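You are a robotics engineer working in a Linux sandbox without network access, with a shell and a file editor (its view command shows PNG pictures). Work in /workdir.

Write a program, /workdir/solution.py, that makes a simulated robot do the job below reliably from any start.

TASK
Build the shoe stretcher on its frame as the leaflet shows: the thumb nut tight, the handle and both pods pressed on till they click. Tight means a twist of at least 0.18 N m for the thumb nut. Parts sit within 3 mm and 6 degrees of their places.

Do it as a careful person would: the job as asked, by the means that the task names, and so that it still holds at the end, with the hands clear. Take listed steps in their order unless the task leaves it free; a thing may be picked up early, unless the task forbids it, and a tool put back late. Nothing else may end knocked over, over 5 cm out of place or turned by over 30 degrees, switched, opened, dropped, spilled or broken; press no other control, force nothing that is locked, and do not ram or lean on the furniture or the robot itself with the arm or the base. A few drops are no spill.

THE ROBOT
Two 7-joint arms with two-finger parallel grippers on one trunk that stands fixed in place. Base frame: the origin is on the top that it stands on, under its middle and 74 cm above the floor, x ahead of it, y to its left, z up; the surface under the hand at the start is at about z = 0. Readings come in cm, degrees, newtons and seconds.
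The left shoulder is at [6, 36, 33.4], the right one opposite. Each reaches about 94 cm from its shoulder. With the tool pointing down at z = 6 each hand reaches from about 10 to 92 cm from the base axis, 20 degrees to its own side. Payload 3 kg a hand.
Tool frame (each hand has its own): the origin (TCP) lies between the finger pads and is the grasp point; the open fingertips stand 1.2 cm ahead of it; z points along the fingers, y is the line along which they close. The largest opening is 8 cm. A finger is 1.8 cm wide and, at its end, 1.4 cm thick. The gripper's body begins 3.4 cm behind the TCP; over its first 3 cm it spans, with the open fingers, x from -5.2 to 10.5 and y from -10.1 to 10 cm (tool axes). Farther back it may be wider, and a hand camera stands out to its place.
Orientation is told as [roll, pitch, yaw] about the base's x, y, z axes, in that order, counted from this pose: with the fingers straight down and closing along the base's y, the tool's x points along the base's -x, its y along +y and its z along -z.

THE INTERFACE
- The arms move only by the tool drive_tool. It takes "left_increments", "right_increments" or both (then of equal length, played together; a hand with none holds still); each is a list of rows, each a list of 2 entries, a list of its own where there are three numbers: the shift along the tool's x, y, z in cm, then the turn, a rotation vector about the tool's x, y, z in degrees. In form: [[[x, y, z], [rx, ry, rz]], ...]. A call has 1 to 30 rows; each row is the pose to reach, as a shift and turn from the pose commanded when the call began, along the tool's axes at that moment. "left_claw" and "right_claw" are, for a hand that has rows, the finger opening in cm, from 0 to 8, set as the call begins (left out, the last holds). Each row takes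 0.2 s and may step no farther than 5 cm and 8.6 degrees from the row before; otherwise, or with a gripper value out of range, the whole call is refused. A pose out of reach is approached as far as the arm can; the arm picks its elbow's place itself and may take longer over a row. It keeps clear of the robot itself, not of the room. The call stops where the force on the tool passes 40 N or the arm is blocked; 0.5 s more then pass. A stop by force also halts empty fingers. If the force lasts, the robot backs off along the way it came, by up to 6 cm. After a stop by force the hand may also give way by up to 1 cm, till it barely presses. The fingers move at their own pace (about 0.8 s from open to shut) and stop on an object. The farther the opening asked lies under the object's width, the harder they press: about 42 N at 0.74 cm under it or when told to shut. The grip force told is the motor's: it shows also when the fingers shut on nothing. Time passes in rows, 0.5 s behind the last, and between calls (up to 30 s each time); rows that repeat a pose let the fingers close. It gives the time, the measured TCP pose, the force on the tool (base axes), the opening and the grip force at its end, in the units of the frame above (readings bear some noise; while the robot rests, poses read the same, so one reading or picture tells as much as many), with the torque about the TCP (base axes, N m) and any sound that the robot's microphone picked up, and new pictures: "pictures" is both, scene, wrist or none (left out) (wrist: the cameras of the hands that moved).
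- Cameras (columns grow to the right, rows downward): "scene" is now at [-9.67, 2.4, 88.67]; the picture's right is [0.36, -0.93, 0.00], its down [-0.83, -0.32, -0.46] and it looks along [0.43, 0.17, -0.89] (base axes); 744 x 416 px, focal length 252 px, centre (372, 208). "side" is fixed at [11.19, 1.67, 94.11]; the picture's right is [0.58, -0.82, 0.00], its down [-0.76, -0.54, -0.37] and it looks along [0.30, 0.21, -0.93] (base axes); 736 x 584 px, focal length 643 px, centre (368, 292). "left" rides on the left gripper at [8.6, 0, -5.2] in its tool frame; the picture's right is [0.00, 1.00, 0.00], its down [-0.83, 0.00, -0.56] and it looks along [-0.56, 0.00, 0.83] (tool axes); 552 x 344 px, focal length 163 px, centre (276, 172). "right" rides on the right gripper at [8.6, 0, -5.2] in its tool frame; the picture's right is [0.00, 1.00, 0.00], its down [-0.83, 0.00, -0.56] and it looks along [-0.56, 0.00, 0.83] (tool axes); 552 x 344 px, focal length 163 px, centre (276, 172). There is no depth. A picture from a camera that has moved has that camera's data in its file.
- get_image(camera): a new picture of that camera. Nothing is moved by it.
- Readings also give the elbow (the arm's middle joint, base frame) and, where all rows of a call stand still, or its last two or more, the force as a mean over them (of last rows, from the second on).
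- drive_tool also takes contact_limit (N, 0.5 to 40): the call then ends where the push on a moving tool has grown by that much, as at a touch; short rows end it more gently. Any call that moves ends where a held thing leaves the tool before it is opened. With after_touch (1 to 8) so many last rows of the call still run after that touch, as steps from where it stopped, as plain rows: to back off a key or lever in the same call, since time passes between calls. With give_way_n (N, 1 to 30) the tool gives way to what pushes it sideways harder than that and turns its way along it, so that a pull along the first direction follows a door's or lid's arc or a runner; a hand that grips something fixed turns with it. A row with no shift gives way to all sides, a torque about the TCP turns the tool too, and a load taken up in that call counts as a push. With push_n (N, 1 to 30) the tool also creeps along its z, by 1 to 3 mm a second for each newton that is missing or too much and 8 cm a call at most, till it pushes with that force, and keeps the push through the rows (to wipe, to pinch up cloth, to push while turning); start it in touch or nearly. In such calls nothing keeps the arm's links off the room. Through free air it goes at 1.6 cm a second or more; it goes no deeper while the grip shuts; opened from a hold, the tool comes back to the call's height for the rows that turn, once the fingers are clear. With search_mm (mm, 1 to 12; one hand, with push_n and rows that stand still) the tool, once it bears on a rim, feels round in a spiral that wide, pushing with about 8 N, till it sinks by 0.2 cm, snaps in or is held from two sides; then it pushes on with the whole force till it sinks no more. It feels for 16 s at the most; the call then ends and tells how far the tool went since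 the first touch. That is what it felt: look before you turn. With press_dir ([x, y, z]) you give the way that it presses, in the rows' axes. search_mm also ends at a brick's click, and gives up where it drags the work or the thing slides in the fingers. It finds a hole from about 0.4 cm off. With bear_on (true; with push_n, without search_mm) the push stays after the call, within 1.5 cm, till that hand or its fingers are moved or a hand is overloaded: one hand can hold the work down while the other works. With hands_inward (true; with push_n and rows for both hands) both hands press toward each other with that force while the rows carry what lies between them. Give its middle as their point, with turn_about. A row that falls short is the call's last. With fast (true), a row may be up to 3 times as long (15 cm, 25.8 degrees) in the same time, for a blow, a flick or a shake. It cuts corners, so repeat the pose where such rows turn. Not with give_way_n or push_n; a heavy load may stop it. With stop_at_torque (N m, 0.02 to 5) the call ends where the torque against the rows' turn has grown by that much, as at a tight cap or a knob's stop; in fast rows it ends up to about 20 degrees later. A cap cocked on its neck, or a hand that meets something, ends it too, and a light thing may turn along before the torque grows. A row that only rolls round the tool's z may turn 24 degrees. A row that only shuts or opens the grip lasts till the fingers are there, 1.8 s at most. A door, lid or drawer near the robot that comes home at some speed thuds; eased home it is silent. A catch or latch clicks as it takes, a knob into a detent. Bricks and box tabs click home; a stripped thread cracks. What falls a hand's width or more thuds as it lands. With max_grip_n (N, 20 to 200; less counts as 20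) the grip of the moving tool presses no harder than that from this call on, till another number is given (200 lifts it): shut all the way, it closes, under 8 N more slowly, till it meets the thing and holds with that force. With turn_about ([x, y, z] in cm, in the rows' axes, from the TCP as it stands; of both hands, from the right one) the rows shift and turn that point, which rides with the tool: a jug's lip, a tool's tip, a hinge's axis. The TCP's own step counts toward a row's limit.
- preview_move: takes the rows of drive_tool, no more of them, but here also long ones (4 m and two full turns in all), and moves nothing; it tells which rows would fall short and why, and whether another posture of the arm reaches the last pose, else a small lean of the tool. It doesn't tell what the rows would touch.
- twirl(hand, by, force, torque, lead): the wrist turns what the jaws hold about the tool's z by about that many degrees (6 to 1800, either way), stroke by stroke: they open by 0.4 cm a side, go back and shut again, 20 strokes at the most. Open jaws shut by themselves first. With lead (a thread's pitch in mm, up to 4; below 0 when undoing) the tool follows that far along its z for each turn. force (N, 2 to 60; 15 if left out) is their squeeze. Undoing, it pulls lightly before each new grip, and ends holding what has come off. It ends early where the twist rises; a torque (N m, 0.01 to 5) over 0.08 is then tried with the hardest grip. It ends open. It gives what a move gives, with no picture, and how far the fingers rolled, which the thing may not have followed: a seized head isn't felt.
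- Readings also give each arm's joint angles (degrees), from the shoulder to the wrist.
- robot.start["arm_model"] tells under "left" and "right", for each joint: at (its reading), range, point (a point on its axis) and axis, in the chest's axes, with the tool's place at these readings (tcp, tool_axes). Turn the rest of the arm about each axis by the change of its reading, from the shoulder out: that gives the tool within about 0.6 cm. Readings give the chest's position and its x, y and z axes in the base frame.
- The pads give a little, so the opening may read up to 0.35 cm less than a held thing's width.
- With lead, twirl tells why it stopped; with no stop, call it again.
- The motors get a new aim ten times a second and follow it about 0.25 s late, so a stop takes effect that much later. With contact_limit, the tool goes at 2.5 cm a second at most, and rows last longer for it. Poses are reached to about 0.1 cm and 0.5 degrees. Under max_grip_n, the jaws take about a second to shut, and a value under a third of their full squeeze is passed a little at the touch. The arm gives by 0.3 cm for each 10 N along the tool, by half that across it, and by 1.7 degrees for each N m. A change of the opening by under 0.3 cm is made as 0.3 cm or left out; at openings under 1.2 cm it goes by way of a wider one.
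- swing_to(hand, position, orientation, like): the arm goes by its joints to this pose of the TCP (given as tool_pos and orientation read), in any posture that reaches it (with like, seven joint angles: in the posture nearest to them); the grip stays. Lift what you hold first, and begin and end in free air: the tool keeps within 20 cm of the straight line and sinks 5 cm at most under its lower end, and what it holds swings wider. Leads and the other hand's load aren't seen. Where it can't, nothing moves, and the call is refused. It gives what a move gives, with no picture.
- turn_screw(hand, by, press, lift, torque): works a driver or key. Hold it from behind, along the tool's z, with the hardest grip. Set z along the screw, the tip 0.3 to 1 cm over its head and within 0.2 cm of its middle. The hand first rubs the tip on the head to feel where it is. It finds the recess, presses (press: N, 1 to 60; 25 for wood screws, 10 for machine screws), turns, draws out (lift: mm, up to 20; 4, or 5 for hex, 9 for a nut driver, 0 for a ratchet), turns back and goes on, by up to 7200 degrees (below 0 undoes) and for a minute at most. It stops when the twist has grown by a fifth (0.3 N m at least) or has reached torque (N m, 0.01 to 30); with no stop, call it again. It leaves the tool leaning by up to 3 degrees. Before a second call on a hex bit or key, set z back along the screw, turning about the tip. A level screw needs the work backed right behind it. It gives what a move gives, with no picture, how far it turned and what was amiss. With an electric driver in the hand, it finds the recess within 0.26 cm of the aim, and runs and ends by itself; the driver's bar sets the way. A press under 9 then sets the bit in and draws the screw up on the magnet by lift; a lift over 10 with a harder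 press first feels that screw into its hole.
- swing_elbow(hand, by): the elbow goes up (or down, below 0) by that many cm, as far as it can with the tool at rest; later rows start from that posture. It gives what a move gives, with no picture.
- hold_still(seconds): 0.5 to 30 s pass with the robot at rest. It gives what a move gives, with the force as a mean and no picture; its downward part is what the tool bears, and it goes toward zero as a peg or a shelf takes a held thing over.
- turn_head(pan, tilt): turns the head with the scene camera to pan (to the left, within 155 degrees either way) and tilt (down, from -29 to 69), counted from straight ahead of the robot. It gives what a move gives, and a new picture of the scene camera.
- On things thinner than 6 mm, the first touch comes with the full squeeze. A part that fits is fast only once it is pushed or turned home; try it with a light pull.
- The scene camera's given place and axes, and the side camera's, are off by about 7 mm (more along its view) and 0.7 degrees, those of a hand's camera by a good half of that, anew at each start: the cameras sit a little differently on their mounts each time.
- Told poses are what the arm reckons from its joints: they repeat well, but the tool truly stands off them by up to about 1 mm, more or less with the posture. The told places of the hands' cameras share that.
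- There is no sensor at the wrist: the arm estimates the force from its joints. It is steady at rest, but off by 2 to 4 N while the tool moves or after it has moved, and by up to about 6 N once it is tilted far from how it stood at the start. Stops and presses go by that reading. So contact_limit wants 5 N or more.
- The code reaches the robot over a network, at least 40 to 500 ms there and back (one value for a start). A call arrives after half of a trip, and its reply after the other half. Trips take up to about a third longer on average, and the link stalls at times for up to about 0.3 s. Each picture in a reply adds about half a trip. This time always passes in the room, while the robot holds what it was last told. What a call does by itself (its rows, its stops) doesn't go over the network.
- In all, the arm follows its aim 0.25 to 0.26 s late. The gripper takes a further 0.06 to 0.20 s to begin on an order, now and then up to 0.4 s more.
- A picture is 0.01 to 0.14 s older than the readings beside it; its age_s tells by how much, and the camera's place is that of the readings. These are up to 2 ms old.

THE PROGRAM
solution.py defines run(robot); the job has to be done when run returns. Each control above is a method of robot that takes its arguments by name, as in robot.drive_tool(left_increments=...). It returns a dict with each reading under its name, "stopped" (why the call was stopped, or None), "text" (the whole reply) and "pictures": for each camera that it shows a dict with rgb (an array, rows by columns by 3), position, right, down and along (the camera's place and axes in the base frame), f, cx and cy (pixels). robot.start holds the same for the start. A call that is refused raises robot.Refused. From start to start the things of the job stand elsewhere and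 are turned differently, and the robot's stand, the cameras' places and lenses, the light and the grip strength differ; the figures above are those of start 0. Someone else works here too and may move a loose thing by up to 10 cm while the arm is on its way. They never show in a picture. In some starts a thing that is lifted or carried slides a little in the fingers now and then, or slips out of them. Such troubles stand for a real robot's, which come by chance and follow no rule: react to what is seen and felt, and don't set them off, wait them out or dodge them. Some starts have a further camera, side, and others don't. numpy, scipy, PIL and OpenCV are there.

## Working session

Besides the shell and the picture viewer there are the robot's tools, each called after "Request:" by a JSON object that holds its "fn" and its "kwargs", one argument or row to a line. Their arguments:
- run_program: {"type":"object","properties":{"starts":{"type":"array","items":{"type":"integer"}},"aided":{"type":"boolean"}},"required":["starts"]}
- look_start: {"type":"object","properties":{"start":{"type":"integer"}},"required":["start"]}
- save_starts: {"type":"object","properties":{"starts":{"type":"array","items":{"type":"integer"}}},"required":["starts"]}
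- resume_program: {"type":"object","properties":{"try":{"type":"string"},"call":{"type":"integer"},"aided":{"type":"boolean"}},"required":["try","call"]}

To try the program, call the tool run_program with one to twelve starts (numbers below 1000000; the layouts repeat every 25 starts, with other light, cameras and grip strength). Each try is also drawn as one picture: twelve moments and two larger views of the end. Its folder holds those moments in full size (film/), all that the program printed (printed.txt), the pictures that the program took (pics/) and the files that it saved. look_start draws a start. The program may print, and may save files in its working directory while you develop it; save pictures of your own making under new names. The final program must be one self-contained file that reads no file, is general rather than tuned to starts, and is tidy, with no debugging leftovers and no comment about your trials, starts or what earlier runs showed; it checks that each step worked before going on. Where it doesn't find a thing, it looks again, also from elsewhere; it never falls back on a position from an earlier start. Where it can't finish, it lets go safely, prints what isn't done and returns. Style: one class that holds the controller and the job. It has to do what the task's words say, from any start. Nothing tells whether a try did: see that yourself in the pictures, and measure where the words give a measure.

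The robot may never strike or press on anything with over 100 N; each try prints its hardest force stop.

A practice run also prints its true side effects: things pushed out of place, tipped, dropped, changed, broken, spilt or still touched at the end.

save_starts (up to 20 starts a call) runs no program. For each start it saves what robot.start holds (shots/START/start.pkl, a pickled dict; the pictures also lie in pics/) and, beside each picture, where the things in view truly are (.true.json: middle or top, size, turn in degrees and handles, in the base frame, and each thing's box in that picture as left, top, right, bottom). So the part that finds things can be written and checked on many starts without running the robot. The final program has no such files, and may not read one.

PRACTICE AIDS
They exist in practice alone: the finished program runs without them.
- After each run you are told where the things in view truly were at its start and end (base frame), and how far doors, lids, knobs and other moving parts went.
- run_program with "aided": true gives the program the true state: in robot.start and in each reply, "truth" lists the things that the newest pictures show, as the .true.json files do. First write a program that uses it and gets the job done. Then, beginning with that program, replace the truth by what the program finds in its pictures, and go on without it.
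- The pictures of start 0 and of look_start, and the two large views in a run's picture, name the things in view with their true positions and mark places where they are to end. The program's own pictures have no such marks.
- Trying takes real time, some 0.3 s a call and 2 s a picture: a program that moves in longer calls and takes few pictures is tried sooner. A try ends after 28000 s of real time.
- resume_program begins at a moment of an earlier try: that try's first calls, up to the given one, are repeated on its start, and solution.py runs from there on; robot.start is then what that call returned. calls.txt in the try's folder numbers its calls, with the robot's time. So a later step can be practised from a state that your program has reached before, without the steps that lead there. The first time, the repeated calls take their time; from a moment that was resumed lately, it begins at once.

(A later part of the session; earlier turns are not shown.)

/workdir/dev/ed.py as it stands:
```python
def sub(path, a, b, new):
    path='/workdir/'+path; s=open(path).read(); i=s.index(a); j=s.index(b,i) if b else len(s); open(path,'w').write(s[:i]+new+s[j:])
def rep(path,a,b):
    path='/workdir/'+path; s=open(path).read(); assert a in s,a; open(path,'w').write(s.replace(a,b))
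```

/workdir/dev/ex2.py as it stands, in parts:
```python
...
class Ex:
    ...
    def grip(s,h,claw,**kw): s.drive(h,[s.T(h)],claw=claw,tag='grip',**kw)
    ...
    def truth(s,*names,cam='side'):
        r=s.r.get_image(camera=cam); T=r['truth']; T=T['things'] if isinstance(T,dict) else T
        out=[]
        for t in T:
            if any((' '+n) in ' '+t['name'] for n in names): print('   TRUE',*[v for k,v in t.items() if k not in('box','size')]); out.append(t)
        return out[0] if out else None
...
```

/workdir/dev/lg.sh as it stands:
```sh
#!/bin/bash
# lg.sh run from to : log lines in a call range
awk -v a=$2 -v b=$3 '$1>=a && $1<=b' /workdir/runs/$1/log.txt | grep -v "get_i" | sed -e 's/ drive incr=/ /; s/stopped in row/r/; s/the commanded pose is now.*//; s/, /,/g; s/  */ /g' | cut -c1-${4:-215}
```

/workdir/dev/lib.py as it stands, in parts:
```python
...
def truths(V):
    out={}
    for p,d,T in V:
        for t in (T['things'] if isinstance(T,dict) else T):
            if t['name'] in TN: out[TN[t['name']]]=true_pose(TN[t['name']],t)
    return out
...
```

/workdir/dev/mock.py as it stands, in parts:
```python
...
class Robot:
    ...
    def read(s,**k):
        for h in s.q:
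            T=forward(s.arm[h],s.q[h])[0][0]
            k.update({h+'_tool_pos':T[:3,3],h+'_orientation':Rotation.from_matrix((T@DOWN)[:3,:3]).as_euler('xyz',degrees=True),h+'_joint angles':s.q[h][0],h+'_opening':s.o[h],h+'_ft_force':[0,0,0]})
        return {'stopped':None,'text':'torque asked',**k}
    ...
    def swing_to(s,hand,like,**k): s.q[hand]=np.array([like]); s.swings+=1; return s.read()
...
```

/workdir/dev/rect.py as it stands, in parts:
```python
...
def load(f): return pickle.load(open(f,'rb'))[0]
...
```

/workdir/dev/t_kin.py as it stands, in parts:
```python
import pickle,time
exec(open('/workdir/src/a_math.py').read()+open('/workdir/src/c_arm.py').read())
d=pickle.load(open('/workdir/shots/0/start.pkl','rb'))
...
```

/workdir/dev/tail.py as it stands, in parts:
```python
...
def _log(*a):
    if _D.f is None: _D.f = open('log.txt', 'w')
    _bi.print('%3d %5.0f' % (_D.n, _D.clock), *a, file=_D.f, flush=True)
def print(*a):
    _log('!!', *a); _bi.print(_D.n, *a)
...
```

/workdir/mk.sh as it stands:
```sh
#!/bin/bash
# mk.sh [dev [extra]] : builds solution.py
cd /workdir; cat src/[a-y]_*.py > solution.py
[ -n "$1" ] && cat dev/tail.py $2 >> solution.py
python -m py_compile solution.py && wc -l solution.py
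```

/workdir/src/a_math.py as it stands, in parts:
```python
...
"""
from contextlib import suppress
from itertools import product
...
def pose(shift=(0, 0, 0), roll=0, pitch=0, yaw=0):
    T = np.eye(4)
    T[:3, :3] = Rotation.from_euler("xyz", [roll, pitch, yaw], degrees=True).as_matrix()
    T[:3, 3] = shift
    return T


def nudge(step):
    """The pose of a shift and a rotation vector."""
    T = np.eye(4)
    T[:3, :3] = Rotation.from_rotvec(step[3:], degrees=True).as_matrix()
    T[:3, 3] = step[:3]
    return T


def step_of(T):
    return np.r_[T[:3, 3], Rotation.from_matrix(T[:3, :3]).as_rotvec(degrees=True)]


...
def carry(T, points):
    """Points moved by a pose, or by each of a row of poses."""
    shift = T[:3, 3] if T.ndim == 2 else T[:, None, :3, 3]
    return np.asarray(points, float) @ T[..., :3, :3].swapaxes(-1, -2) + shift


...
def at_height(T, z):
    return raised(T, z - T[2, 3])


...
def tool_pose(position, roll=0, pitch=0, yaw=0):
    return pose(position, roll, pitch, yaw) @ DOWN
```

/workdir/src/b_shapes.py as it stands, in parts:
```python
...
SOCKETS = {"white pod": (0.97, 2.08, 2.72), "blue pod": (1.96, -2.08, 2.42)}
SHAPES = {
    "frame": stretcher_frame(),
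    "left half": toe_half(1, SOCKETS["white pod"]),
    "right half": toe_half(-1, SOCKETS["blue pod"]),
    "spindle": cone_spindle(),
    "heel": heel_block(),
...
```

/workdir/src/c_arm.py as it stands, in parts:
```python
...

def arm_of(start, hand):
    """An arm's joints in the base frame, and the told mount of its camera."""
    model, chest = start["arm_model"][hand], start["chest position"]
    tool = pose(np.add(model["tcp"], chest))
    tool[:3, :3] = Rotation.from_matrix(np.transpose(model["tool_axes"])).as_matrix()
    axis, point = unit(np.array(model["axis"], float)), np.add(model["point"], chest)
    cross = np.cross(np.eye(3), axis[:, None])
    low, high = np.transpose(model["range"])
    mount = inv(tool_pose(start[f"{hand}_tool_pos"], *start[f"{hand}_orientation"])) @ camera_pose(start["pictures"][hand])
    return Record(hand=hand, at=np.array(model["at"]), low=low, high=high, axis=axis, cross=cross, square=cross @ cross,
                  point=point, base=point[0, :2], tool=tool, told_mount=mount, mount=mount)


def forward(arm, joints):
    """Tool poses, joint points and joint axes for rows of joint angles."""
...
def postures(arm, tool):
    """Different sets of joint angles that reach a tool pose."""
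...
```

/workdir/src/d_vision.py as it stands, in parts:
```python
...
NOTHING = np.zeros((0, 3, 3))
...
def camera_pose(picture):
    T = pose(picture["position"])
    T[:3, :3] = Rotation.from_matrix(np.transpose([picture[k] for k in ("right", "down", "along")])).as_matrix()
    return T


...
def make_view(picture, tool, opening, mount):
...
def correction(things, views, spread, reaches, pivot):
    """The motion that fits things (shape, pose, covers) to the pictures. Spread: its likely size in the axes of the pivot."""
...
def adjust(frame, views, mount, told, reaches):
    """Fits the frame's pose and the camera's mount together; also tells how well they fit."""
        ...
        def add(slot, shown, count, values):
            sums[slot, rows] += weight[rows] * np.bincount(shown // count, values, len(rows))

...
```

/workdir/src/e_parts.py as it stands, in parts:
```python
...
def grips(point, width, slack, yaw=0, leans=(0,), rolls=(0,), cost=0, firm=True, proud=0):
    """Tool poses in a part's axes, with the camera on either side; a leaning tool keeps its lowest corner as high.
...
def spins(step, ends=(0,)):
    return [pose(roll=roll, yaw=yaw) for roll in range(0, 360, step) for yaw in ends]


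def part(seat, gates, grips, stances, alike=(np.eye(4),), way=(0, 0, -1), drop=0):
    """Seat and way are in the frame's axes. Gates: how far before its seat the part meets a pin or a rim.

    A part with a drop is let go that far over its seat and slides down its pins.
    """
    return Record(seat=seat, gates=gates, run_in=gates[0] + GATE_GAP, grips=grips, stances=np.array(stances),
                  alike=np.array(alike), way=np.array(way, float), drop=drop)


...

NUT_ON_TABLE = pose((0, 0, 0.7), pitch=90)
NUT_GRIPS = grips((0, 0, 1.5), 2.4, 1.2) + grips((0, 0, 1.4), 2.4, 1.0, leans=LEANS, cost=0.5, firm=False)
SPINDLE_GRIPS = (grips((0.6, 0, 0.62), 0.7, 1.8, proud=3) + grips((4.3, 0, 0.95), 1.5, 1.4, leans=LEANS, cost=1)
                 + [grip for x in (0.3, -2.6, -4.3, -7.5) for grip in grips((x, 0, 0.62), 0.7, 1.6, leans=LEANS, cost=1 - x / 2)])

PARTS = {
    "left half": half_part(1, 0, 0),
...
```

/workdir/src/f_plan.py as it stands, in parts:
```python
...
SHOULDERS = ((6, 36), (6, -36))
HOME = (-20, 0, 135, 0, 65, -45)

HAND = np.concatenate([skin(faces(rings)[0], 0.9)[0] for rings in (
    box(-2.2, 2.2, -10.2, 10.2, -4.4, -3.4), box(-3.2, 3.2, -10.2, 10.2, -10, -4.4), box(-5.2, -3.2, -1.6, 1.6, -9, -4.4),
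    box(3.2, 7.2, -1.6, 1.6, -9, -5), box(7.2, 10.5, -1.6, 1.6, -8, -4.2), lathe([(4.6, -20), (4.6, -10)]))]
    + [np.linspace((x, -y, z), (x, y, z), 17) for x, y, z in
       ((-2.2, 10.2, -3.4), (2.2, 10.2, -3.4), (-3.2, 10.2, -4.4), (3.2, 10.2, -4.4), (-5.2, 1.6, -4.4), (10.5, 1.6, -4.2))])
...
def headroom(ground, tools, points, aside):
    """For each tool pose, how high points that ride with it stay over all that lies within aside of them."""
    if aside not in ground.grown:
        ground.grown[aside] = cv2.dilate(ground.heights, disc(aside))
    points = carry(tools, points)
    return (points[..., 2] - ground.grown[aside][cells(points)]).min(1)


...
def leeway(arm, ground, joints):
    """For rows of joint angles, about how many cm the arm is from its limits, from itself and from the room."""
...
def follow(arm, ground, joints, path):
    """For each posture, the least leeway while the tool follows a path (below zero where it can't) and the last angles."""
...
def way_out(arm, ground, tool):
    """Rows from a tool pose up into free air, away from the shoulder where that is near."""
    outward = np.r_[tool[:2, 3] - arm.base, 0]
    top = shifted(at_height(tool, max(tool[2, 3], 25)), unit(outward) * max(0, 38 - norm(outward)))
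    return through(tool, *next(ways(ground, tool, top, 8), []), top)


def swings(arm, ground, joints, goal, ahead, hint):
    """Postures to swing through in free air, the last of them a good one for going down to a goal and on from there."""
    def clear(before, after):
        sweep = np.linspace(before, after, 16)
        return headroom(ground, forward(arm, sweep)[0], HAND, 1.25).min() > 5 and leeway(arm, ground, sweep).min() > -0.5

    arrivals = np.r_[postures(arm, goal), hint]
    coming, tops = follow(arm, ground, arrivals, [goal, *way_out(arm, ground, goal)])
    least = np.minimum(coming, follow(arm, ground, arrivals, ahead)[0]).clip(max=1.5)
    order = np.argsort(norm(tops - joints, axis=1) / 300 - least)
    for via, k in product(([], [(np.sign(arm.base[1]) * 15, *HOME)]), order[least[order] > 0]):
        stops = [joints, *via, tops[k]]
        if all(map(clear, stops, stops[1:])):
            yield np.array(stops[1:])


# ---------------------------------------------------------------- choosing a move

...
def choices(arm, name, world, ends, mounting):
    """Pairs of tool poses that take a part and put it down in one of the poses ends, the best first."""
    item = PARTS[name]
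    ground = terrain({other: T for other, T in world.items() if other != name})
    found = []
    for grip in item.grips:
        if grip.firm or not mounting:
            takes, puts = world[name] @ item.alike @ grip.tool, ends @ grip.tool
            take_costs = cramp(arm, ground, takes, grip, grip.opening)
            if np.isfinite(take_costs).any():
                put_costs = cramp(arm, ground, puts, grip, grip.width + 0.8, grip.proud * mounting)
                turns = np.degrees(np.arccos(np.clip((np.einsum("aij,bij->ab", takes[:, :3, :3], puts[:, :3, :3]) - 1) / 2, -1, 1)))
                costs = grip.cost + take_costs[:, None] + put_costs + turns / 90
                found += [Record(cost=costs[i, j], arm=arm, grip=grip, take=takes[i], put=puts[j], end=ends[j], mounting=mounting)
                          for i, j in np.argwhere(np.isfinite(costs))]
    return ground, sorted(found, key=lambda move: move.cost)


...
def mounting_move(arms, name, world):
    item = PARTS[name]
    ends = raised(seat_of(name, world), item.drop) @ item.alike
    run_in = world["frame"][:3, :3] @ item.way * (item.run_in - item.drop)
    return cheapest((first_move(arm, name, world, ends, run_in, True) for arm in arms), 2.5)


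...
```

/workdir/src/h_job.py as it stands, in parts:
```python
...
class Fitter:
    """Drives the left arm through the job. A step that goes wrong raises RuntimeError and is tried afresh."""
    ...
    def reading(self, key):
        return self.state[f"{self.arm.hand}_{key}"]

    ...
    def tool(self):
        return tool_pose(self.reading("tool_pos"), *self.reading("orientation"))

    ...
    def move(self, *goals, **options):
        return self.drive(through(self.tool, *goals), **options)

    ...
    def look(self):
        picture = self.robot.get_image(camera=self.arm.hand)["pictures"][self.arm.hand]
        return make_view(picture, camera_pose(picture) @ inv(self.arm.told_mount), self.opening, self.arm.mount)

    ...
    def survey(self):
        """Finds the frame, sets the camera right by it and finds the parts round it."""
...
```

```bash
cd /workdir && dev/lg.sh 024_start2 78 100 230 | grep -v "^ *[0-9]* [0-9]* \. L 1 >"; dev/lg.sh 024_start19 215 240 230 | grep -v "^ *[0-9]* [0-9]* \. L 1 >" | tail -12
```

```text
 78 167 CHECK right half [0.82 0.82 0.77 0.3 0.29 0.28 0.26 0.19 0.24 0.22 0.19] [ 0.04 -0.08 -0.02 -0.72 -0.29 0.21] TRUE@78 [34.2,3.4,3.6] -90.0 0
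 78 167 PLAN spindle right mount c1.0 take [24.22 19.83 3.27] 0,0,87 put [36.59 15.74 4.42] 0,0,90 w0.7 n18 1.4s
 79 172 . L 8 > [34.34,0.86,24.99] [-1.2,-0.2,-88.9] F [-1.1,0.5,-0.7] o 4.0 q -61 24 113 141 -26 52 -17 
 80 176 . L swing > [25.96,69.99,36.01] [0.1,-0.1,0.0] F [-1.1,0.9,-0.4] o 4.0 q -80 -30 18 142 10 66 -68 
 81 177 . L 4 > [26.04,70.01,36.01] [0.0,0.1,-0.1] F [-1.2,0.4,-0.4] o 4.0 q -80 -29 18 142 10 66 -68 
 82 179 . R 3 > [40.08,-52.98,35.91] [0.2,0.1,0.2] F [-0.7,1.5,1.1] o 8.0 q -42 -31 13 144 8 66 -33 
 83 179 swing_to REFUSED it found no way there; nothing moved
 84 179 swing_to REFUSED it found no way there; nothing moved
 85 179 swing_to REFUSED it found no way there; nothing moved
 86 179 swing_to REFUSED it found no way there; nothing moved
 87 179 swing_to REFUSED it found no way there; nothing moved
 88 179 swing_to REFUSED it found no way there; nothing moved
 89 179 swing_to REFUSED it found no way there; nothing moved
 90 179 swing_to REFUSED it found no way there; nothing moved
 91 179 swing_to REFUSED it found no way there; nothing moved
 92 179 swing_to REFUSED it found no way there; nothing moved
 93 184 . R swing > [48.52,-47.38,36.44] [0.2,0.3,30.3] F [-2.7,-0.6,1.8] o 8.0 q -14 -19 0 134 0 65 -45 
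 94 184 swing_to REFUSED it found no way there; nothing moved
 95 185 . R swing > [48.5,-47.4,36.45] [0.2,0.2,30.2] F [-2.7,-0.4,1.8] o 8.0 q -14 -19 0 134 0 65 -45 
 96 185 swing_to REFUSED it found no way there; nothing moved
 97 186 . R swing > [48.5,-47.4,36.44] [0.2,0.2,30.2] F [-2.7,-0.4,1.7] o 8.0 q -14 -19 0 134 0 65 -45 
 98 186 swing_to REFUSED it found no way there; nothing moved
 99 188 . R swing > [48.5,-47.4,36.45] [0.2,0.2,30.2] F [-2.7,-0.3,1.8] o 8.0 q -14 -19 0 134 0 65 -45 
100 188 swing_to REFUSED it found no way there; nothing moved
229 330 swing_to REFUSED it found no way there; nothing moved
230 330 swing_to REFUSED it found no way there; nothing moved
231 330 swing_to REFUSED it found no way there; nothing moved
232 330 swing_to REFUSED it found no way there; nothing moved
233 336 . R swing > [48.55,-47.4,36.43] [0.1,0.1,30.0] F [1.0,0.0,1.0] o 7.99 q -14 -19 0 134 0 65 -44 
234 336 swing_to REFUSED it found no way there; nothing moved
235 337 . R swing > [48.53,-47.42,36.44] [0.1,0.0,29.9] F [0.9,0.0,0.9] o 7.99 q -14 -20 0 135 0 65 -44 
236 337 swing_to REFUSED it found no way there; nothing moved
237 338 . R swing > [48.53,-47.42,36.44] [0.1,0.0,29.9] F [0.9,0.0,0.9] o 7.99 q -14 -20 0 135 0 65 -44 
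238 338 swing_to REFUSED it found no way there; nothing moved
239 340 . R swing > [48.53,-47.42,36.44] [0.1,0.0,29.9] F [1.0,0.0,0.9] o 7.99 q -14 -20 0 135 0 65 -44 
240 340 swing_to REFUSED it found no way there; nothing moved
```

```bash
cd /workdir && cat > dev/x_park.py <<'E'

def _main(robot):
    me = Fitter(robot); left, right = me.arms
    me.world['frame'] = pose((36.5, 9.8, 0), yaw=-90)
    me.arm = right; me.move(at_height(me.tool, 36), tool_pose((45, -20, 36), yaw=60))
    def preview(goal):
        rows = [step_of(inv(me.tool) @ T).reshape(2, 3).tolist() for T in goal]
        r = robot.preview_move(right_increments=rows); _log('X preview', [T[:3, 3] for T in goal], r['text'][:400].replace('\n', ' | '))
    for park in ((26, 70, 36, 0), (20, 88, 40, 60), (0, 85, 45, 90)):
        me.arm = left; me.move(at_height(me.tool, 36), tool_pose(park[:3], yaw=park[3])); _log('X park', me.joints, me.reading('elbow'))
        me.arm = right
        for x, y in ((24, 20), (20, 18), (24, 32)):
            preview([tool_pose((x + 8, y - 8, 25), yaw=87), tool_pose((x, y, 25), yaw=87), tool_pose((x, y, 12), yaw=87), tool_pose((x, y, 3.3), yaw=87)])
    for goal in ((32, 12, 25), (28, 16, 25), (24, 20, 25), (24, 20, 12)):
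        try: me.state = robot.swing_to(hand='right', position=list(goal), orientation=[0, 0, 87]); _log('X swung', goal)
        except robot.Refused as e: _log('X refused', goal)
    me.move(tool_pose((24, 20, 12), yaw=87)); robot.get_image(camera='scene'); me.move(tool_pose((24, 30, 12), yaw=87)); robot.get_image(camera='scene')
E
./mk.sh dev dev/x_park.py
```

```text
1506 solution.py
```

Request:
{"fn": "run_program", "kwargs": {
  "starts": [2]
}}

```text
start 2: the program ran to its end; ended at 23 s after 21 calls; force stops 0; side effects: none; picture: runs/026_start2/film.png
truly, at the start (base frame, cm): left toe half middle [44.9, -10.6, 2.2], turned -79.0 degrees; right toe half middle [21.5, -8.0, 2.2], turned -98.0 degrees; heel block middle [48.1, 39.9, 2.2], turned 6.0 degrees; cone spindle middle [24.1, 20.3, 2.6], turned 87.0 degrees; knurled wheel middle [45.2, 29.8, 3.4], turned 97.0 degrees; yoke plate middle [45.9, 23.5, 1.8], turned -83.0 degrees; thumb nut middle [28.9, 1.8, 0.7], turned -125.0 degrees; stretcher handle middle [24.8, 34.0, 2.6], turned 87.0 degrees; white bunion pod middle [27.6, 20.5, 0.8], turned -11.0 degrees; blue bunion pod middle [31.3, -8.0, 0.8], turned 84.0 degrees; leaflet middle [64.6, 12.0, 13.3], turned -90.0 degrees; green strap end middle [33.7, 56.6, 0.6], turned -90.0 degrees; green strap middle [43.5, 56.5, 0.4]; stretcher frame middle [36.5, 9.8, 4.0], turned -90.0 degrees; fittings board middle [46.4, 19.9, 1.0], turned -83.0 degrees; red strap end middle [35.6, 62.6, 0.6], turned -90.0 degrees
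truly, at the end (base frame, cm): left toe half middle [44.9, -10.6, 2.2], turned -79.0 degrees; right toe half middle [21.5, -8.0, 2.2], turned -98.0 degrees; heel block middle [48.1, 39.9, 2.2], turned 6.0 degrees; cone spindle middle [24.1, 20.3, 2.6], turned 87.0 degrees; knurled wheel middle [45.2, 29.8, 3.4], turned 97.0 degrees; yoke plate middle [45.9, 23.5, 1.8], turned -83.0 degrees; thumb nut middle [28.9, 1.8, 0.7], turned -125.0 degrees; stretcher handle middle [24.8, 34.0, 2.6], turned 87.0 degrees; white bunion pod middle [27.6, 20.5, 0.8], turned -11.0 degrees; blue bunion pod middle [31.3, -8.0, 0.8], turned 84.0 degrees; spindle rest middle [24.3, 23.8, 1.2], turned -93.0 degrees; stretcher frame middle [36.5, 9.8, 4.0], turned -90.0 degrees; fittings board middle [46.4, 19.9, 1.0], turned -83.0 degrees; green strap end middle [33.7, 56.6, 0.6], turned -90.0 degrees; green strap middle [43.5, 56.5, 0.4]; red strap end middle [35.6, 62.6, 0.6], turned -90.0 degrees
```

```bash
cd /workdir && sed 's/array//g; s/  */ /g' runs/026_start2/log.txt | cut -c1-420
```

```text
 1 3 . R drive incr=10 > [44.99, -20.1, 35.99] [0.0, 0.0, 60.4] F [0.8, 0.8, 1.2] o 8.0 q 27 -23 -4 138 -1 64 -36 
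 2 5 . L drive incr=9 > [25.97, 70.04, 36.02] [-0.3, -0.1, 0.0] F [-1.2, 0.4, -0.3] o 8.0 q -25 -32 -30 142 -16 68 -45 
 2 5 X park [[-25.4 -32.9 -30.3 142.1 -16.9 68.1 -45. ]] [-5.88, 34.99, 63.8]
 3 5 X preview [([32., 12., 25.]), ([24., 20., 25.]), ([24., 20., 12.]), ([24. , 20. , 3.3])] every row is in reach
 4 5 X preview [([28., 10., 25.]), ([20., 18., 25.]), ([20., 18., 12.]), ([20. , 18. , 3.3])] every row is in reach
 5 5 X preview [([32., 24., 25.]), ([24., 32., 25.]), ([24., 32., 12.]), ([24. , 32. , 3.3])] right hand would fall short: row 2, 3, 4 (row 2: the arm would meet the other arm; short by 2.8 cm and 0.0 degrees; no clear posture reaches the last pose from here; it does with the tool turned by [2.0, 30.0, 0.0] degrees about the base axes)
 6 9 . L drive incr=9 > [20.07, 88.01, 40.12] [0.0, 0.1, 60.3] F [-0.8, -0.4, 0.0] o 8.0 q -34 -5 -39 112 -3 71 -12 
 6 9 X park [[-34.3 -5. -39.2 112.8 -3.4 71.2 -12. ]] [5.99, 42.29, 65.4]
 7 9 X preview [([32., 12., 25.]), ([24., 20., 25.]), ([24., 20., 12.]), ([24. , 20. , 3.3])] every row is in reach
 8 9 X preview [([28., 10., 25.]), ([20., 18., 25.]), ([20., 18., 12.]), ([20. , 18. , 3.3])] every row is in reach
 9 9 X preview [([32., 24., 25.]), ([24., 32., 25.]), ([24., 32., 12.]), ([24. , 32. , 3.3])] right hand would fall short: row 2, 3, 4 (row 2: the arm would meet the other arm; short by 5.8 cm and 0.0 degrees; no clear posture reaches the last pose from here; it does with the tool turned by [2.0, 30.0, 0.0] degrees about the base axes)
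 10 11 . L drive incr=6 > [-0.01, 85.03, 44.92] [0.0, -0.3, 89.7] F [0.1, 0.8, -0.7] o 8.0 q -46 -18 -43 114 -12 78 3 
 10 11 X park [[-46.8 -18.1 -43.9 114.9 -12.6 78.3 3. ]] [-1.0, 36.91, 65.29]
 11 11 X preview [([32., 12., 25.]), ([24., 20., 25.]), ([24., 20., 12.]), ([24. , 20. , 3.3])] every row is in reach
 12 11 X preview [([28., 10., 25.]), ([20., 18., 25.]), ([20., 18., 12.]), ([20. , 18. , 3.3])] every row is in reach
 13 11 X preview [([32., 24., 25.]), ([24., 32., 25.]), ([24., 32., 12.]), ([24. , 32. , 3.3])] right hand would fall short: row 2, 3, 4 (row 2: the arm would meet the other arm; short by 6.7 cm and 0.0 degrees; no clear posture reaches the last pose from here; it does with the tool turned by [2.0, 30.0, 0.0] degrees about the base axes)
 14 14 . R swing > [31.96, 12.01, 25.0] [0.0, 0.3, 86.8] F [1.0, 0.3, 0.8] o 8.0 q 51 5 10 124 -1 50 -24 
 14 14 X swung (32, 12, 25)
 15 15 . R swing > [27.99, 15.99, 25.01] [0.0, 0.2, 87.1] F [-0.4, -2.3, 3.2] o 8.0 q 60 8 7 120 -1 51 -19 
 15 15 X swung (28, 16, 25)
 16 16 . R swing > [23.95, 20.03, 24.99] [0.0, 0.2, 87.1] F [0.3, 1.0, 1.0] o 8.0 q 63 12 9 115 -2 52 -13 
 16 16 X swung (24, 20, 25)
 17 18 . R swing > [23.95, 20.03, 12.04] [0.0, 0.2, 87.1] F [0.4, -0.8, 1.2] o 8.0 q 81 24 -8 118 6 36 -19 
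 17 18 X swung (24, 20, 12)
 18 19 . R drive incr=1 > [24.11, 19.96, 11.92] [0.1, -0.4, 87.1] F [-0.1, 2.0, -0.5] o 8.0 q 80 24 -8 119 6 36 -19 
 20 22 . R drive incr=3 > [23.99, 29.97, 12.01] [0.2, 0.4, 86.9] F [-0.4, 0.0, 0.7] o 8.0 q 28 61 61 90 -57 65 17 
 21 22 END cpu 1
```

```bash
cd /workdir && cat > dev/t_which.py <<'E'
exec(open('/workdir/dev/lib.py').read())
NOM=nudge(np.array([8.62,0,-5.22,-26.8,-26.8,87.1]))
for f in sorted(glob.glob('runs/019*/survey.pkl'))[:8]:
    V,start,scene=pickle.load(open(f,'rb')); true=truths(V)['frame']; out=[]
    for mode in (0,1):
        tools=[tool_pose(d['left_tool_pos'],*d['left_orientation']) if mode==0 else camera_pose(p)@inv(NOM) for p,d,t in V]
        views=[make_view(p,T,d['left_opening'],NOM) for (p,d,t),T in zip(V,tools)][1:]
        fit,F,M=adjust(true,views,NOM,NOM,(.6,.4,.3,.2,.2,.15,.15))
        per=np.array([(correction([(SHAPES['frame'],F,NOTHING)],[v],(.3,.3,.05,.05,.05,.05),(.25,.15,.15),F)@F)[:2,3]-F[:2,3] for v in views])
        out.append('fit %.3f err %s scatter %s mount %s'%(fit,(F-true)[:2,3],per.std(0),step_of(inv(NOM)@M)[:3]))
    print(f[14:17],' | '.join(out))
E
OMP_NUM_THREADS=1 python dev/t_which.py
```

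```text
101 fit 0.749 err [ 0.07 -0.12] scatter [0.03 0.08] mount [-0.07 -0.21  0.05] | fit 0.750 err [ 0.2  -0.09] scatter [0.02 0.06] mount [-0.07 -0.22  0.07]
103 fit 0.703 err [ 0.   -0.06] scatter [0.03 0.04] mount [-0.21 -0.23 -0.02] | fit 0.700 err [ 0.03 -0.12] scatter [0.04 0.05] mount [-0.21 -0.25 -0.02]
106 fit 0.822 err [ 0.02 -0.1 ] scatter [0.01 0.02] mount [ 0.51 -0.    0.23] | fit 0.819 err [-0.05 -0.16] scatter [0.01 0.03] mount [0.48 0.04 0.23]
107 fit 0.847 err [-0.01 -0.08] scatter [0.01 0.02] mount [-0.05 -0.16  0.62] | fit 0.849 err [-0.06 -0.18] scatter [0.01 0.02] mount [-0.03 -0.19  0.64]
109 fit 0.723 err [-0.03 -0.03] scatter [0.02 0.04] mount [ 0.4   0.14 -0.95] | fit 0.662 err [ 0.02 -0.09] scatter [0.04 0.1 ] mount [ 0.38  0.14 -0.82]
113 fit 0.795 err [ 0.   -0.09] scatter [0.03 0.05] mount [ 0.   -0.13  0.53] | fit 0.796 err [0.09 0.02] scatter [0.03 0.05] mount [-0.02 -0.11  0.54]
114 fit 0.797 err [-0.02 -0.09] scatter [0.01 0.08] mount [ 0.28  0.05 -0.48] | fit 0.792 err [-0.09 -0.19] scatter [0.02 0.1 ] mount [ 0.28  0.08 -0.43]
116 fit 0.798 err [-0.07 -0.06] scatter [0.02 0.02] mount [ 0.02 -0.22  0.36] | fit 0.797 err [-0.02 -0.01] scatter [0.02 0.02] mount [-0.   -0.14  0.37]
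```

```bash
cd /workdir && cat > dev/t_slide.py <<'E'
exec(open('/workdir/dev/lib.py').read())
for d in sys.argv[1:]:
    L=[Record(**l) for l in pickle.load(open(d+'/looks.pkl','rb'))]; last=None; out=[]
    for l in L:
        if not l.held or l.held['name'] not in l.truth: last=None; continue
        n=l.held['name']; c=carry(inv(l.tool),l.truth[n]['centre']); e=carry(inv(l.held['grip'].tool),SHAPES[n].centre)
        ref=e if last is None else last
        if norm((c-ref)[[0,2]])>(.33 if last is None else .22): out.append('%d %s%s %s g%s'%(l.n,n[:6],'*' if last is None else '',(c-ref).round(2),-l.tool[2,:3].round(1)))
        last=c
    print(d,len(L),*out[:8],sep='\n   ')
E
python dev/t_slide.py runs/020* runs/024* 2>&1 | sed 's/  */ /g' | cut -c1-100 | head -70
```

```text
Traceback (most recent call last):
 File "/workdir/dev/t_slide.py", line 6, in <module>
 n=l.held['name']; c=carry(inv(l.tool),l.truth[n]['centre']); e=carry(inv(l.held['grip'].tool),SHAPE
 ~~~~~~^^^^^^^^
KeyError: 'grip'
```

```bash
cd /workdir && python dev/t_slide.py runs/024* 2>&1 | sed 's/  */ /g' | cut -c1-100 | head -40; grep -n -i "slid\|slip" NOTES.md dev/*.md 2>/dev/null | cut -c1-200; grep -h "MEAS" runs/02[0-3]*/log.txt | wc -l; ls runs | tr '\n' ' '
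```

```text
runs/024_start1
 20
runs/024_start10
 268
 715 blue p* [0.47 0.13 0.06] g[-1. -0. 0.2]
 777 blue p* [ 0.38 0.19 -0.18] g[-1. -0. 0.2]
 779 blue p [ 0.31 -0.08 0.01] g[-1. -0. 0.1]
 804 blue p* [ 0.52 0.19 -0.02] g[-1. -0. 0.2]
runs/024_start12
 74
 96 left h [ 0.15 -0.04 0.23] g[0.4 0. 0.9]
 212 right [-0.1 -0.05 -0.22] g[0.1 0.1 1. ]
 214 right [-0.34 0.05 -0.35] g[0.1 0.1 1. ]
runs/024_start19
 71
 87 left h [-0.24 -0.03 -0.27] g[ 0.2 -0.1 1. ]
 119 left h [-0.1 -0.04 -0.2 ] g[ 0. -0.1 1. ]
 129 left h [-0.19 0.02 -0.19] g[ 0.1 -0.1 1. ]
 186 left h [-0.37 0.04 -0.34] g[0.2 0. 1. ]
runs/024_start2
 26
runs/024_start8
 17
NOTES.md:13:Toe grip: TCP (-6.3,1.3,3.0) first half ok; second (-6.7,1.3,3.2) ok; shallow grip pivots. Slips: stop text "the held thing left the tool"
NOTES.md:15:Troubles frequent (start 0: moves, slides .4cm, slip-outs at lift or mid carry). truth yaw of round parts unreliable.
46
003_start6 004_start0 005_start0 007_start0 008_start20 009_start0 010_start0 011_start0 012_start0 013_start0 014_start0 015_start0 016_start0 017_start2 018_start0 019_start101 019_start103 019_start106 019_start107 019_start109 019_start113 019_start114 019_start116 019_start117 019_start120 019_start123 019_start124 020_start1 020_start10 020_start12 020_start18 020_start21 020_start6 023_start19 023_start3 024_start1 024_start10 024_start12 024_start19 024_start2 024_start8 025_start12 026_start2 
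```

```bash
cd /workdir && dev/lg.sh 024_start12 172 188 200; dev/lg.sh 024_start19 176 192 200 | grep -v "^ *[0-9]* [0-9]* \. L 1 >"
```

```text
172 220 MEAS left half s0.71 slid [-0.2 0.12 0.15 0.38 7.16 -1.65] lag 5.90 togo [ 0.03 -0.09 -5.16] [ 0.95 -4.21 0.35] c [38.6 3.8 8.99] TRUE@172 [38.6,3.7,9.0] -89.0 4 0.3s
173 221 . L 1 > [38.6,0.95,9.23] [0.6,-7.1,-91.7] F [0.3,0.3,-0.8] o 3.28 q -3 21 43 143 -30 18 -25 
174 221 MEAS left half s0.73 slid [-0.2 0.13 0.15 0.7 7.09 -1.78] lag 5.35 togo [-0.1 0.04 -5.36] [-0.16 0.14 0.06] c [38.7 3.66 8.95] TRUE@174 [38.7,3.5,9.0] -90.0 1 0.2s
175 222 . L 1 > [38.48,1.03,9.24] [0.7,-7.1,-91.8] F [2.1,-0.8,-0.6] o 3.28 q -3 21 43 143 -30 18 -25 
176 222 MEAS left half s0.73 slid [-0.2 0.13 0.15 0.7 7.08 -1.79] lag 5.35 togo [ 0.06 -0.03 -5.37] [-0.1 0.16 -0. ] c [38.64 3.74 8.95] TRUE@176 [38.6,3.6,9.0] -90.0 1 0.2s
177 223 . L 1 > [38.52,0.94,9.07] [0.6,-7.0,-91.7] F [1.6,-0.7,0.0] o 3.28 q -2 21 43 143 -30 18 -24 
178 224 . L 1 > [38.72,1.04,9.16] [1.1,-6.5,-91.7] F [0.0,-1.0,-0.7] o 3.28 q -2 21 42 143 -31 18 -24 
179 225 . L 3 cont=8 > [38.7,0.92,8.28] [0.6,-7.2,-91.7] F [0.0,-3.0,0.4] o 3.28 q -1 22 40 142 -32 17 -23 
180 225 MEAS left half s0.63 slid [-0.21 0.08 0.16 -1.16 8.08 -0.86] lag 4.55 togo [-0.11 0.06 -4.39] [ 1.61 -0.77 -0.96] c [38.82 3.63 8.06] TRUE@180 [38.8,3.5,8.1] -90.0 1 0.2s
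181 227 . L 6 cont=8 > [38.69,0.88,6.18] [0.6,-7.2,-92.1] F [0.0,-4.1,2.1] o 3.28 q 3 25 35 141 -36 15 -20 STOP r 6 (left hand): the force on the tool changed by as much as was asked; the c 
182 227 MEAS left half s0.65 slid [-0.22 -0.01 0.29 -1.38 12.51 0.17] lag 3.10 togo [-0. 0.17 -2.2 ] [ 1.59 -5.24 -2.37] c [38.79 3.54 6.04] TRUE@182 [38.8,3.4,6.1] -90.0 4 0.3s
183 228 . L 1 > [38.92,0.89,6.17] [0.8,-7.1,-90.0] F [-0.9,-6.3,2.1] o 3.28 q 4 25 34 141 -36 14 -18 
184 229 . L 6 cont=8 > [39.0,0.89,6.09] [0.9,-7.2,-89.9] F [-0.5,-3.6,3.1] o 3.28 q 4 25 34 141 -37 14 -18 STOP r 3 (left hand): the force on the tool changed by as much as was asked; the c 
185 229 MEAS left half s0.64 slid [-0.22 -0.01 0.3 -1.24 12.76 -0.16] lag 3.04 togo [-0.32 0.14 -2.08] [ 2.17 -5.46 0.09] c [38.96 3.54 5.97] TRUE@185 [39.0,3.4,6.0] -87.0 5 0.3s
186 231 . L 1 claw=4.0 > [38.98,0.89,6.12] [0.8,-7.2,-90.0] F [0.7,-1.2,-0.1] o 3.98 q 4 25 34 141 -36 14 -18 
187 233 . L 4 > [38.94,1.6,10.41] [0.9,-7.2,-90.0] F [1.2,-1.4,0.2] o 3.98 q -6 18 46 144 -26 18 -26 
188 233 CHECK left half [0.28 0.28 0.3 0.3 0.65 0.64 0.53 0.35 0.26 0.13 0.2 ] [-0.03 0.28 2.3 2.54 1.53 1.03] TRUE@188 [39.0,3.4,6.0] -87.0 4
188 233 PLAN right half left mount c0.3 take [21.41 -3.79 2.33] 0,0,-117 put [34.35 0.7 5.94] 0,0,-90 w3.2 n18 0.2s
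176 274 MEAS left half s0.68 slid [-0.16 -0.09 0.19 0.59 12.56 -0.04] lag 5.06 togo [ 0.02 0.27 -4.29] [-0.46 -4.34 -0.21] c [38.98 3.23 8.11] TRUE@176 [38.9,3.1,8.0] -88.0 5 0.3s
178 276 MEAS left half s0.65 slid [-0.28 -0.08 0.28 -0.32 12.83 -0.25] lag 5.83 togo [-0.07 0.38 -5.07] [ 0.49 -4.6 -0.11] c [39.01 3.14 8.88] TRUE@178 [39.0,3.1,8.8] -88.0 5 0.2s
180 277 MEAS left half s0.67 slid [-0.27 -0.06 0.29 -0.6 12.97 -0.42] lag 5.33 togo [-0. 0.07 -5.31] [ 0.41 -0.05 0.25] c [38.98 3.4 8.92] TRUE@180 [38.9,3.4,8.9] -88.0 2 0.2s
183 281 . L 3 cont=8 > [38.84,1.08,8.43] [-0.6,-13.0,-90.1] F [0.2,-2.7,0.1] o 3.19 q -10 26 46 144 -36 12 -22 
184 281 MEAS left half s0.45 slid [-0.24 -0.1 0.24 0.53 14.11 0.15] lag 4.67 togo [ 0.01 -0.2 -4.49] [-1.17 -1.08 -0.2 ] c [38.96 3.7 8.14] TRUE@184 [38.9,3.6,8.1] -88.0 6 0.2s
185 284 . L 6 cont=8 > [38.79,1.07,6.76] [-0.4,-12.8,-90.2] F [0.7,-0.1,-0.4] o 3.17 q -5 27 41 143 -39 10 -20 STOP r 6 (left hand): the force on the tool changed by as much as was asked; the c 
186 284 MEAS left half s0.32 slid [-0.09 -0.02 0.12 0.34 12.5 -1.7 ] lag 2.97 togo [ 0.03 -0.38 -2.91] [-0.61 0.32 1.55] c [38.91 3.85 6.52] TRUE@186 [38.9,3.3,6.9] -89.0 21 0.2s
188 287 . L 8 cont=8 > [38.68,1.06,6.79] [-0.4,-12.9,-91.5] F [-1.5,-0.7,-0.5] o 3.17 q -5 28 41 143 -39 11 -21 STOP r 3 (left hand): the force on the tool changed by as much as was asked; the c 
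189 287 MEAS left half s0.41 slid [-0.12 0.04 -0.05 1.01 17.95 -2.12] lag 4.02 togo [ 0.09 -0.37 -3.13] [-1.58 -5.02 0.8 ] c [38.9 3.83 6.96] TRUE@189 [38.8,3.2,6.9] -90.0 21 0.2s
190 289 . L 1 claw=3.9 > [38.7,1.07,6.8] [-0.4,-12.9,-91.5] F [-0.6,0.2,-0.7] o 3.89 q -5 28 41 143 -39 11 -21 
191 291 . L 4 > [38.68,2.08,11.18] [-0.4,-12.9,-91.5] F [-0.7,-1.2,-0.2] o 3.86 q -21 22 58 146 -30 15 -28 
192 291 CHECK left half [0.24 0.19 0.22 0.18 0.19 0.18 0.17 0.11 0.15 0.16 0.19] [-0.05 0.01 0.02 0.46 0.39 -0.43] TRUE@192 [43.6,5.2,1.2] -67.0 127
192 291 PLAN right half left mount c0.2 take [28.5 -8.88 2.34] 0,0,-72 put [34.46 0.58 5.95] 0,0,-90 w3.2 n18 0.4s
```

```bash
cd /workdir
python - <<'E'
import sys; sys.path.insert(0,'dev')
from ed import *
# ---- parts
sub('src/e_parts.py','def part(seat','NUT_ON_TABLE','''def part(seat, lead, gate, entry, press, grips, stances, alike=(np.eye(4),), way=(0, 0, -1), drop=0, lax=0.9):
    """Seat and way are in the frame's axes; the rest is in the part's own.

    lead: the point that meets a pin or a hole first, at gate before the seat; it has to go in by entry.
    press: the point to press on. drop: how far over its seat it is let go. lax: the angle that it may be off.
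    """
    return Record(seat=seat, lead=np.array(lead, float), gate=gate, entry=entry, press=np.array(press, float), grips=grips,
                  stances=np.array(stances), alike=np.array(alike), way=np.array(way, float), drop=drop, lax=lax)


GATE_GAP = 0.35
RUN_UP = 0.6
LEANS = (0, -15, 15, -30, 30, -45, 45)
UPRIGHT = [np.eye(4)]
HALVES = ("left half", "right half")
SHORT_PIN = 1.7


def half_part(side):
    """Only deep grips hold a toe half. They leave no room for a finger at the seat, so it slides down the last of the way."""
    holds = []
    for x, y, z, width, cost in ((1.2, 1.95, 2, 3.55, 0), (2.8, 1.8, 1.7, 3.35, 1), (-3.6, 1.5, 2.3, 3, 0)):
        holds += grips((x, side * y, z), width, 2, leans=LEANS[:3], cost=cost, firm=x > 0, proud=0.1)
        holds += grips((x, side * y, z), width, 2, leans=LEANS[3:], cost=cost + 1, firm=False)
    return part(pose((6.36, side * 0.42, 1.4)), (-4.44, side * 1.17, 0), 4.9, 0.6, (-6.1, side * 1.3, 4.41), holds, UPRIGHT, drop=2.9)


def pod_part(name, side):
    holds = grips((-1.15, 0, 0.55), 1.5, 1.3, leans=(-12, -16), cost=-1, proud=0.5)
    holds += grips((-0.3, 0, 0.58), 1.5, 1.1, leans=LEANS, firm=False)
    for yaw in (30, 60, 90, 120, 150):
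        holds += grips((-0.15, 0, 0.58), 2, 1.1, yaw, LEANS, cost=3, firm=False)
    seat = pose(np.add((6.36, side * 0.42, 1.67), SOCKETS[name]), pitch=90)
    return part(seat, (1.16, 0, 0), 0.9, 0.5, (-1.14, 0, 0), holds, [pose((0, 0, 0.8))], spins(10), lax=4)


''')
sub('src/e_parts.py','PARTS = {','ORDER =','''HEEL_GRIPS = (grips((1.2, 0, 3.2), 5.3, 2.2, leans=LEANS[:5]) + grips((1.2, 0, 4.2), 5.1, 2.2, leans=LEANS[:5], cost=1)
              + grips((0.3, 0, 4.2), 5.1, 2.2, 90, LEANS[:5], cost=1, firm=False))
YOKE_GRIPS = (grips((-1.2, 0, 0.8), 4.5, 1.5, leans=LEANS[:3], proud=0.3) + grips((0, 0, 0.85), 3.8, 0.9, 90, cost=1, proud=0.4)
              + grips((-1.2, 0, 0.45), 4.5, 1.2, leans=LEANS[:3], rolls=(-10, 10), firm=False))
WHEEL_GRIPS = grips((0, 0, 0.5), 3.6, 1.6, leans=LEANS[:3])
HANDLE_GRIPS = (grips((-0.6, 0, 0.82), 2.3, 1.4, leans=LEANS) + grips((-1.85, 0, 0.3), 2.3, 1.4, leans=LEANS, cost=0.5)
                + grips((0, 0, 0.82), 4.6, 1.2, 90, LEANS, firm=False))

PARTS = {
    "left half": half_part(1),
    "right half": half_part(-1),
    "spindle": part(pose((-6.53, 0, 3.8)), (4.26, 0, 0), 1.8, 1.1, (1, 0, 0), SPINDLE_GRIPS,
                    [pose((0, 0, 2.65)), pose((0, 0, 0.75), pitch=-2.4)], spins(15), lax=0.6),
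    "heel": part(pose((-7.33, 0, 1.4)), (0.05, 0, 0), 4.2, 0.6, (0.05, 0, 4.4), HEEL_GRIPS, UPRIGHT),
    "yoke": part(pose((3.06, 0, 5.95)), (0, 0, -0.15), 1.1, 0.55, (-0.6, 0, 0.15), YOKE_GRIPS,
                 [pose((0, 0, 1.75)), pose((0, 0, 0.15))], lax=1.5),
    "nut": part(pose((4.12, 0, 6.8), pitch=90), (0.7, 0, 0), 0.8, 0.2, (-0.7, 0, 0),
                [Record(**{**vars(grip), "tool": inv(NUT_ON_TABLE) @ grip.tool}) for grip in NUT_GRIPS],
                [NUT_ON_TABLE], spins(15), lax=1.5),
    "wheel": part(pose((-12.38, 0, 3.8)), (0, 0, 0), 3.2, 0.7, (-0.7, 0, 1.3), WHEEL_GRIPS,
                  [pose((0, 0, 3.4)), pose((0, 0, 1.92))], spins(15, (0, 180)), (1, 0, 0), lax=1.5),
    "handle": part(pose((-15.8, 0, 3.8)), (2.33, 0, 0), 1.4, 0.7, (-2.31, 0, 0), HANDLE_GRIPS,
                   [pose((0, 0, 2.58)), pose((0, 0, 1.23))], spins(10), (1, 0, 0), lax=1.5),
    "white pod": pod_part("white pod", 1),
    "blue pod": pod_part("blue pod", -1),
}
''')
# ---- arm
sub('src/c_arm.py','def arm_of','    model, chest','''def arm_of(start, hand):
    """An arm's joints in the base frame, and the mount of its camera."""
''')
rep('src/c_arm.py','told_mount=mount, mount=mount)','mount=mount, mishaps=Counter())')
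rep('src/a_math.py','from contextlib','from collections import Counter\nfrom contextlib')
# ---- plan
sub('src/f_plan.py','def swings(','# ---------------------------------------------------------------- choosing','''def arrivals(arm, ground, goal, ahead, hint):
    """Postures in free air that suit going down to a goal and on from there, and how much leeway each of them leaves."""
    joints = np.r_[postures(arm, goal), hint]
    coming, tops = follow(arm, ground, joints, [goal, *way_out(arm, ground, goal)])
    least = np.minimum(coming, follow(arm, ground, joints, ahead)[0]).clip(max=1.5)
    return tops[least > 0], least[least > 0]


def swings(arm, ground, joints, ends, leeways):
    """Rows of postures that lead through free air to one of the ends, in short steps; the best first."""
    def clear(before, after):
        sweep = np.linspace(before, after, 16)
        return headroom(ground, forward(arm, sweep)[0], HAND, 1.25).min() > 5 and leeway(arm, ground, sweep).min() > -0.5

    for via, end in product(([], [HOME[arm.hand]]), ends[np.argsort(norm(ends - joints, axis=1) / 300 - leeways)]):
        stops = np.array([joints, *via, end])
        if all(map(clear, stops, stops[1:])):
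            yield np.concatenate([np.linspace(before, after, 2 + int(np.abs(after - before)[:6].max() / 45))[1:]
                                  for before, after in zip(stops, stops[1:])])


''')
rep('src/f_plan.py','HOME = (-20, 0, 135, 0, 65, -45)','HOME = {"left": (15, -20, 0, 135, 0, 65, -45), "right": (-15, -20, 0, 135, 0, 65, -45)}')
rep('src/f_plan.py','costs = grip.cost + take_costs','costs = grip.cost + 2 * arm.mishaps[id(grip)] + take_costs')
rep('src/f_plan.py','(item.run_in - item.drop)','(item.gate + GATE_GAP + RUN_UP - item.drop)')
E
```

```text
(no output)
```

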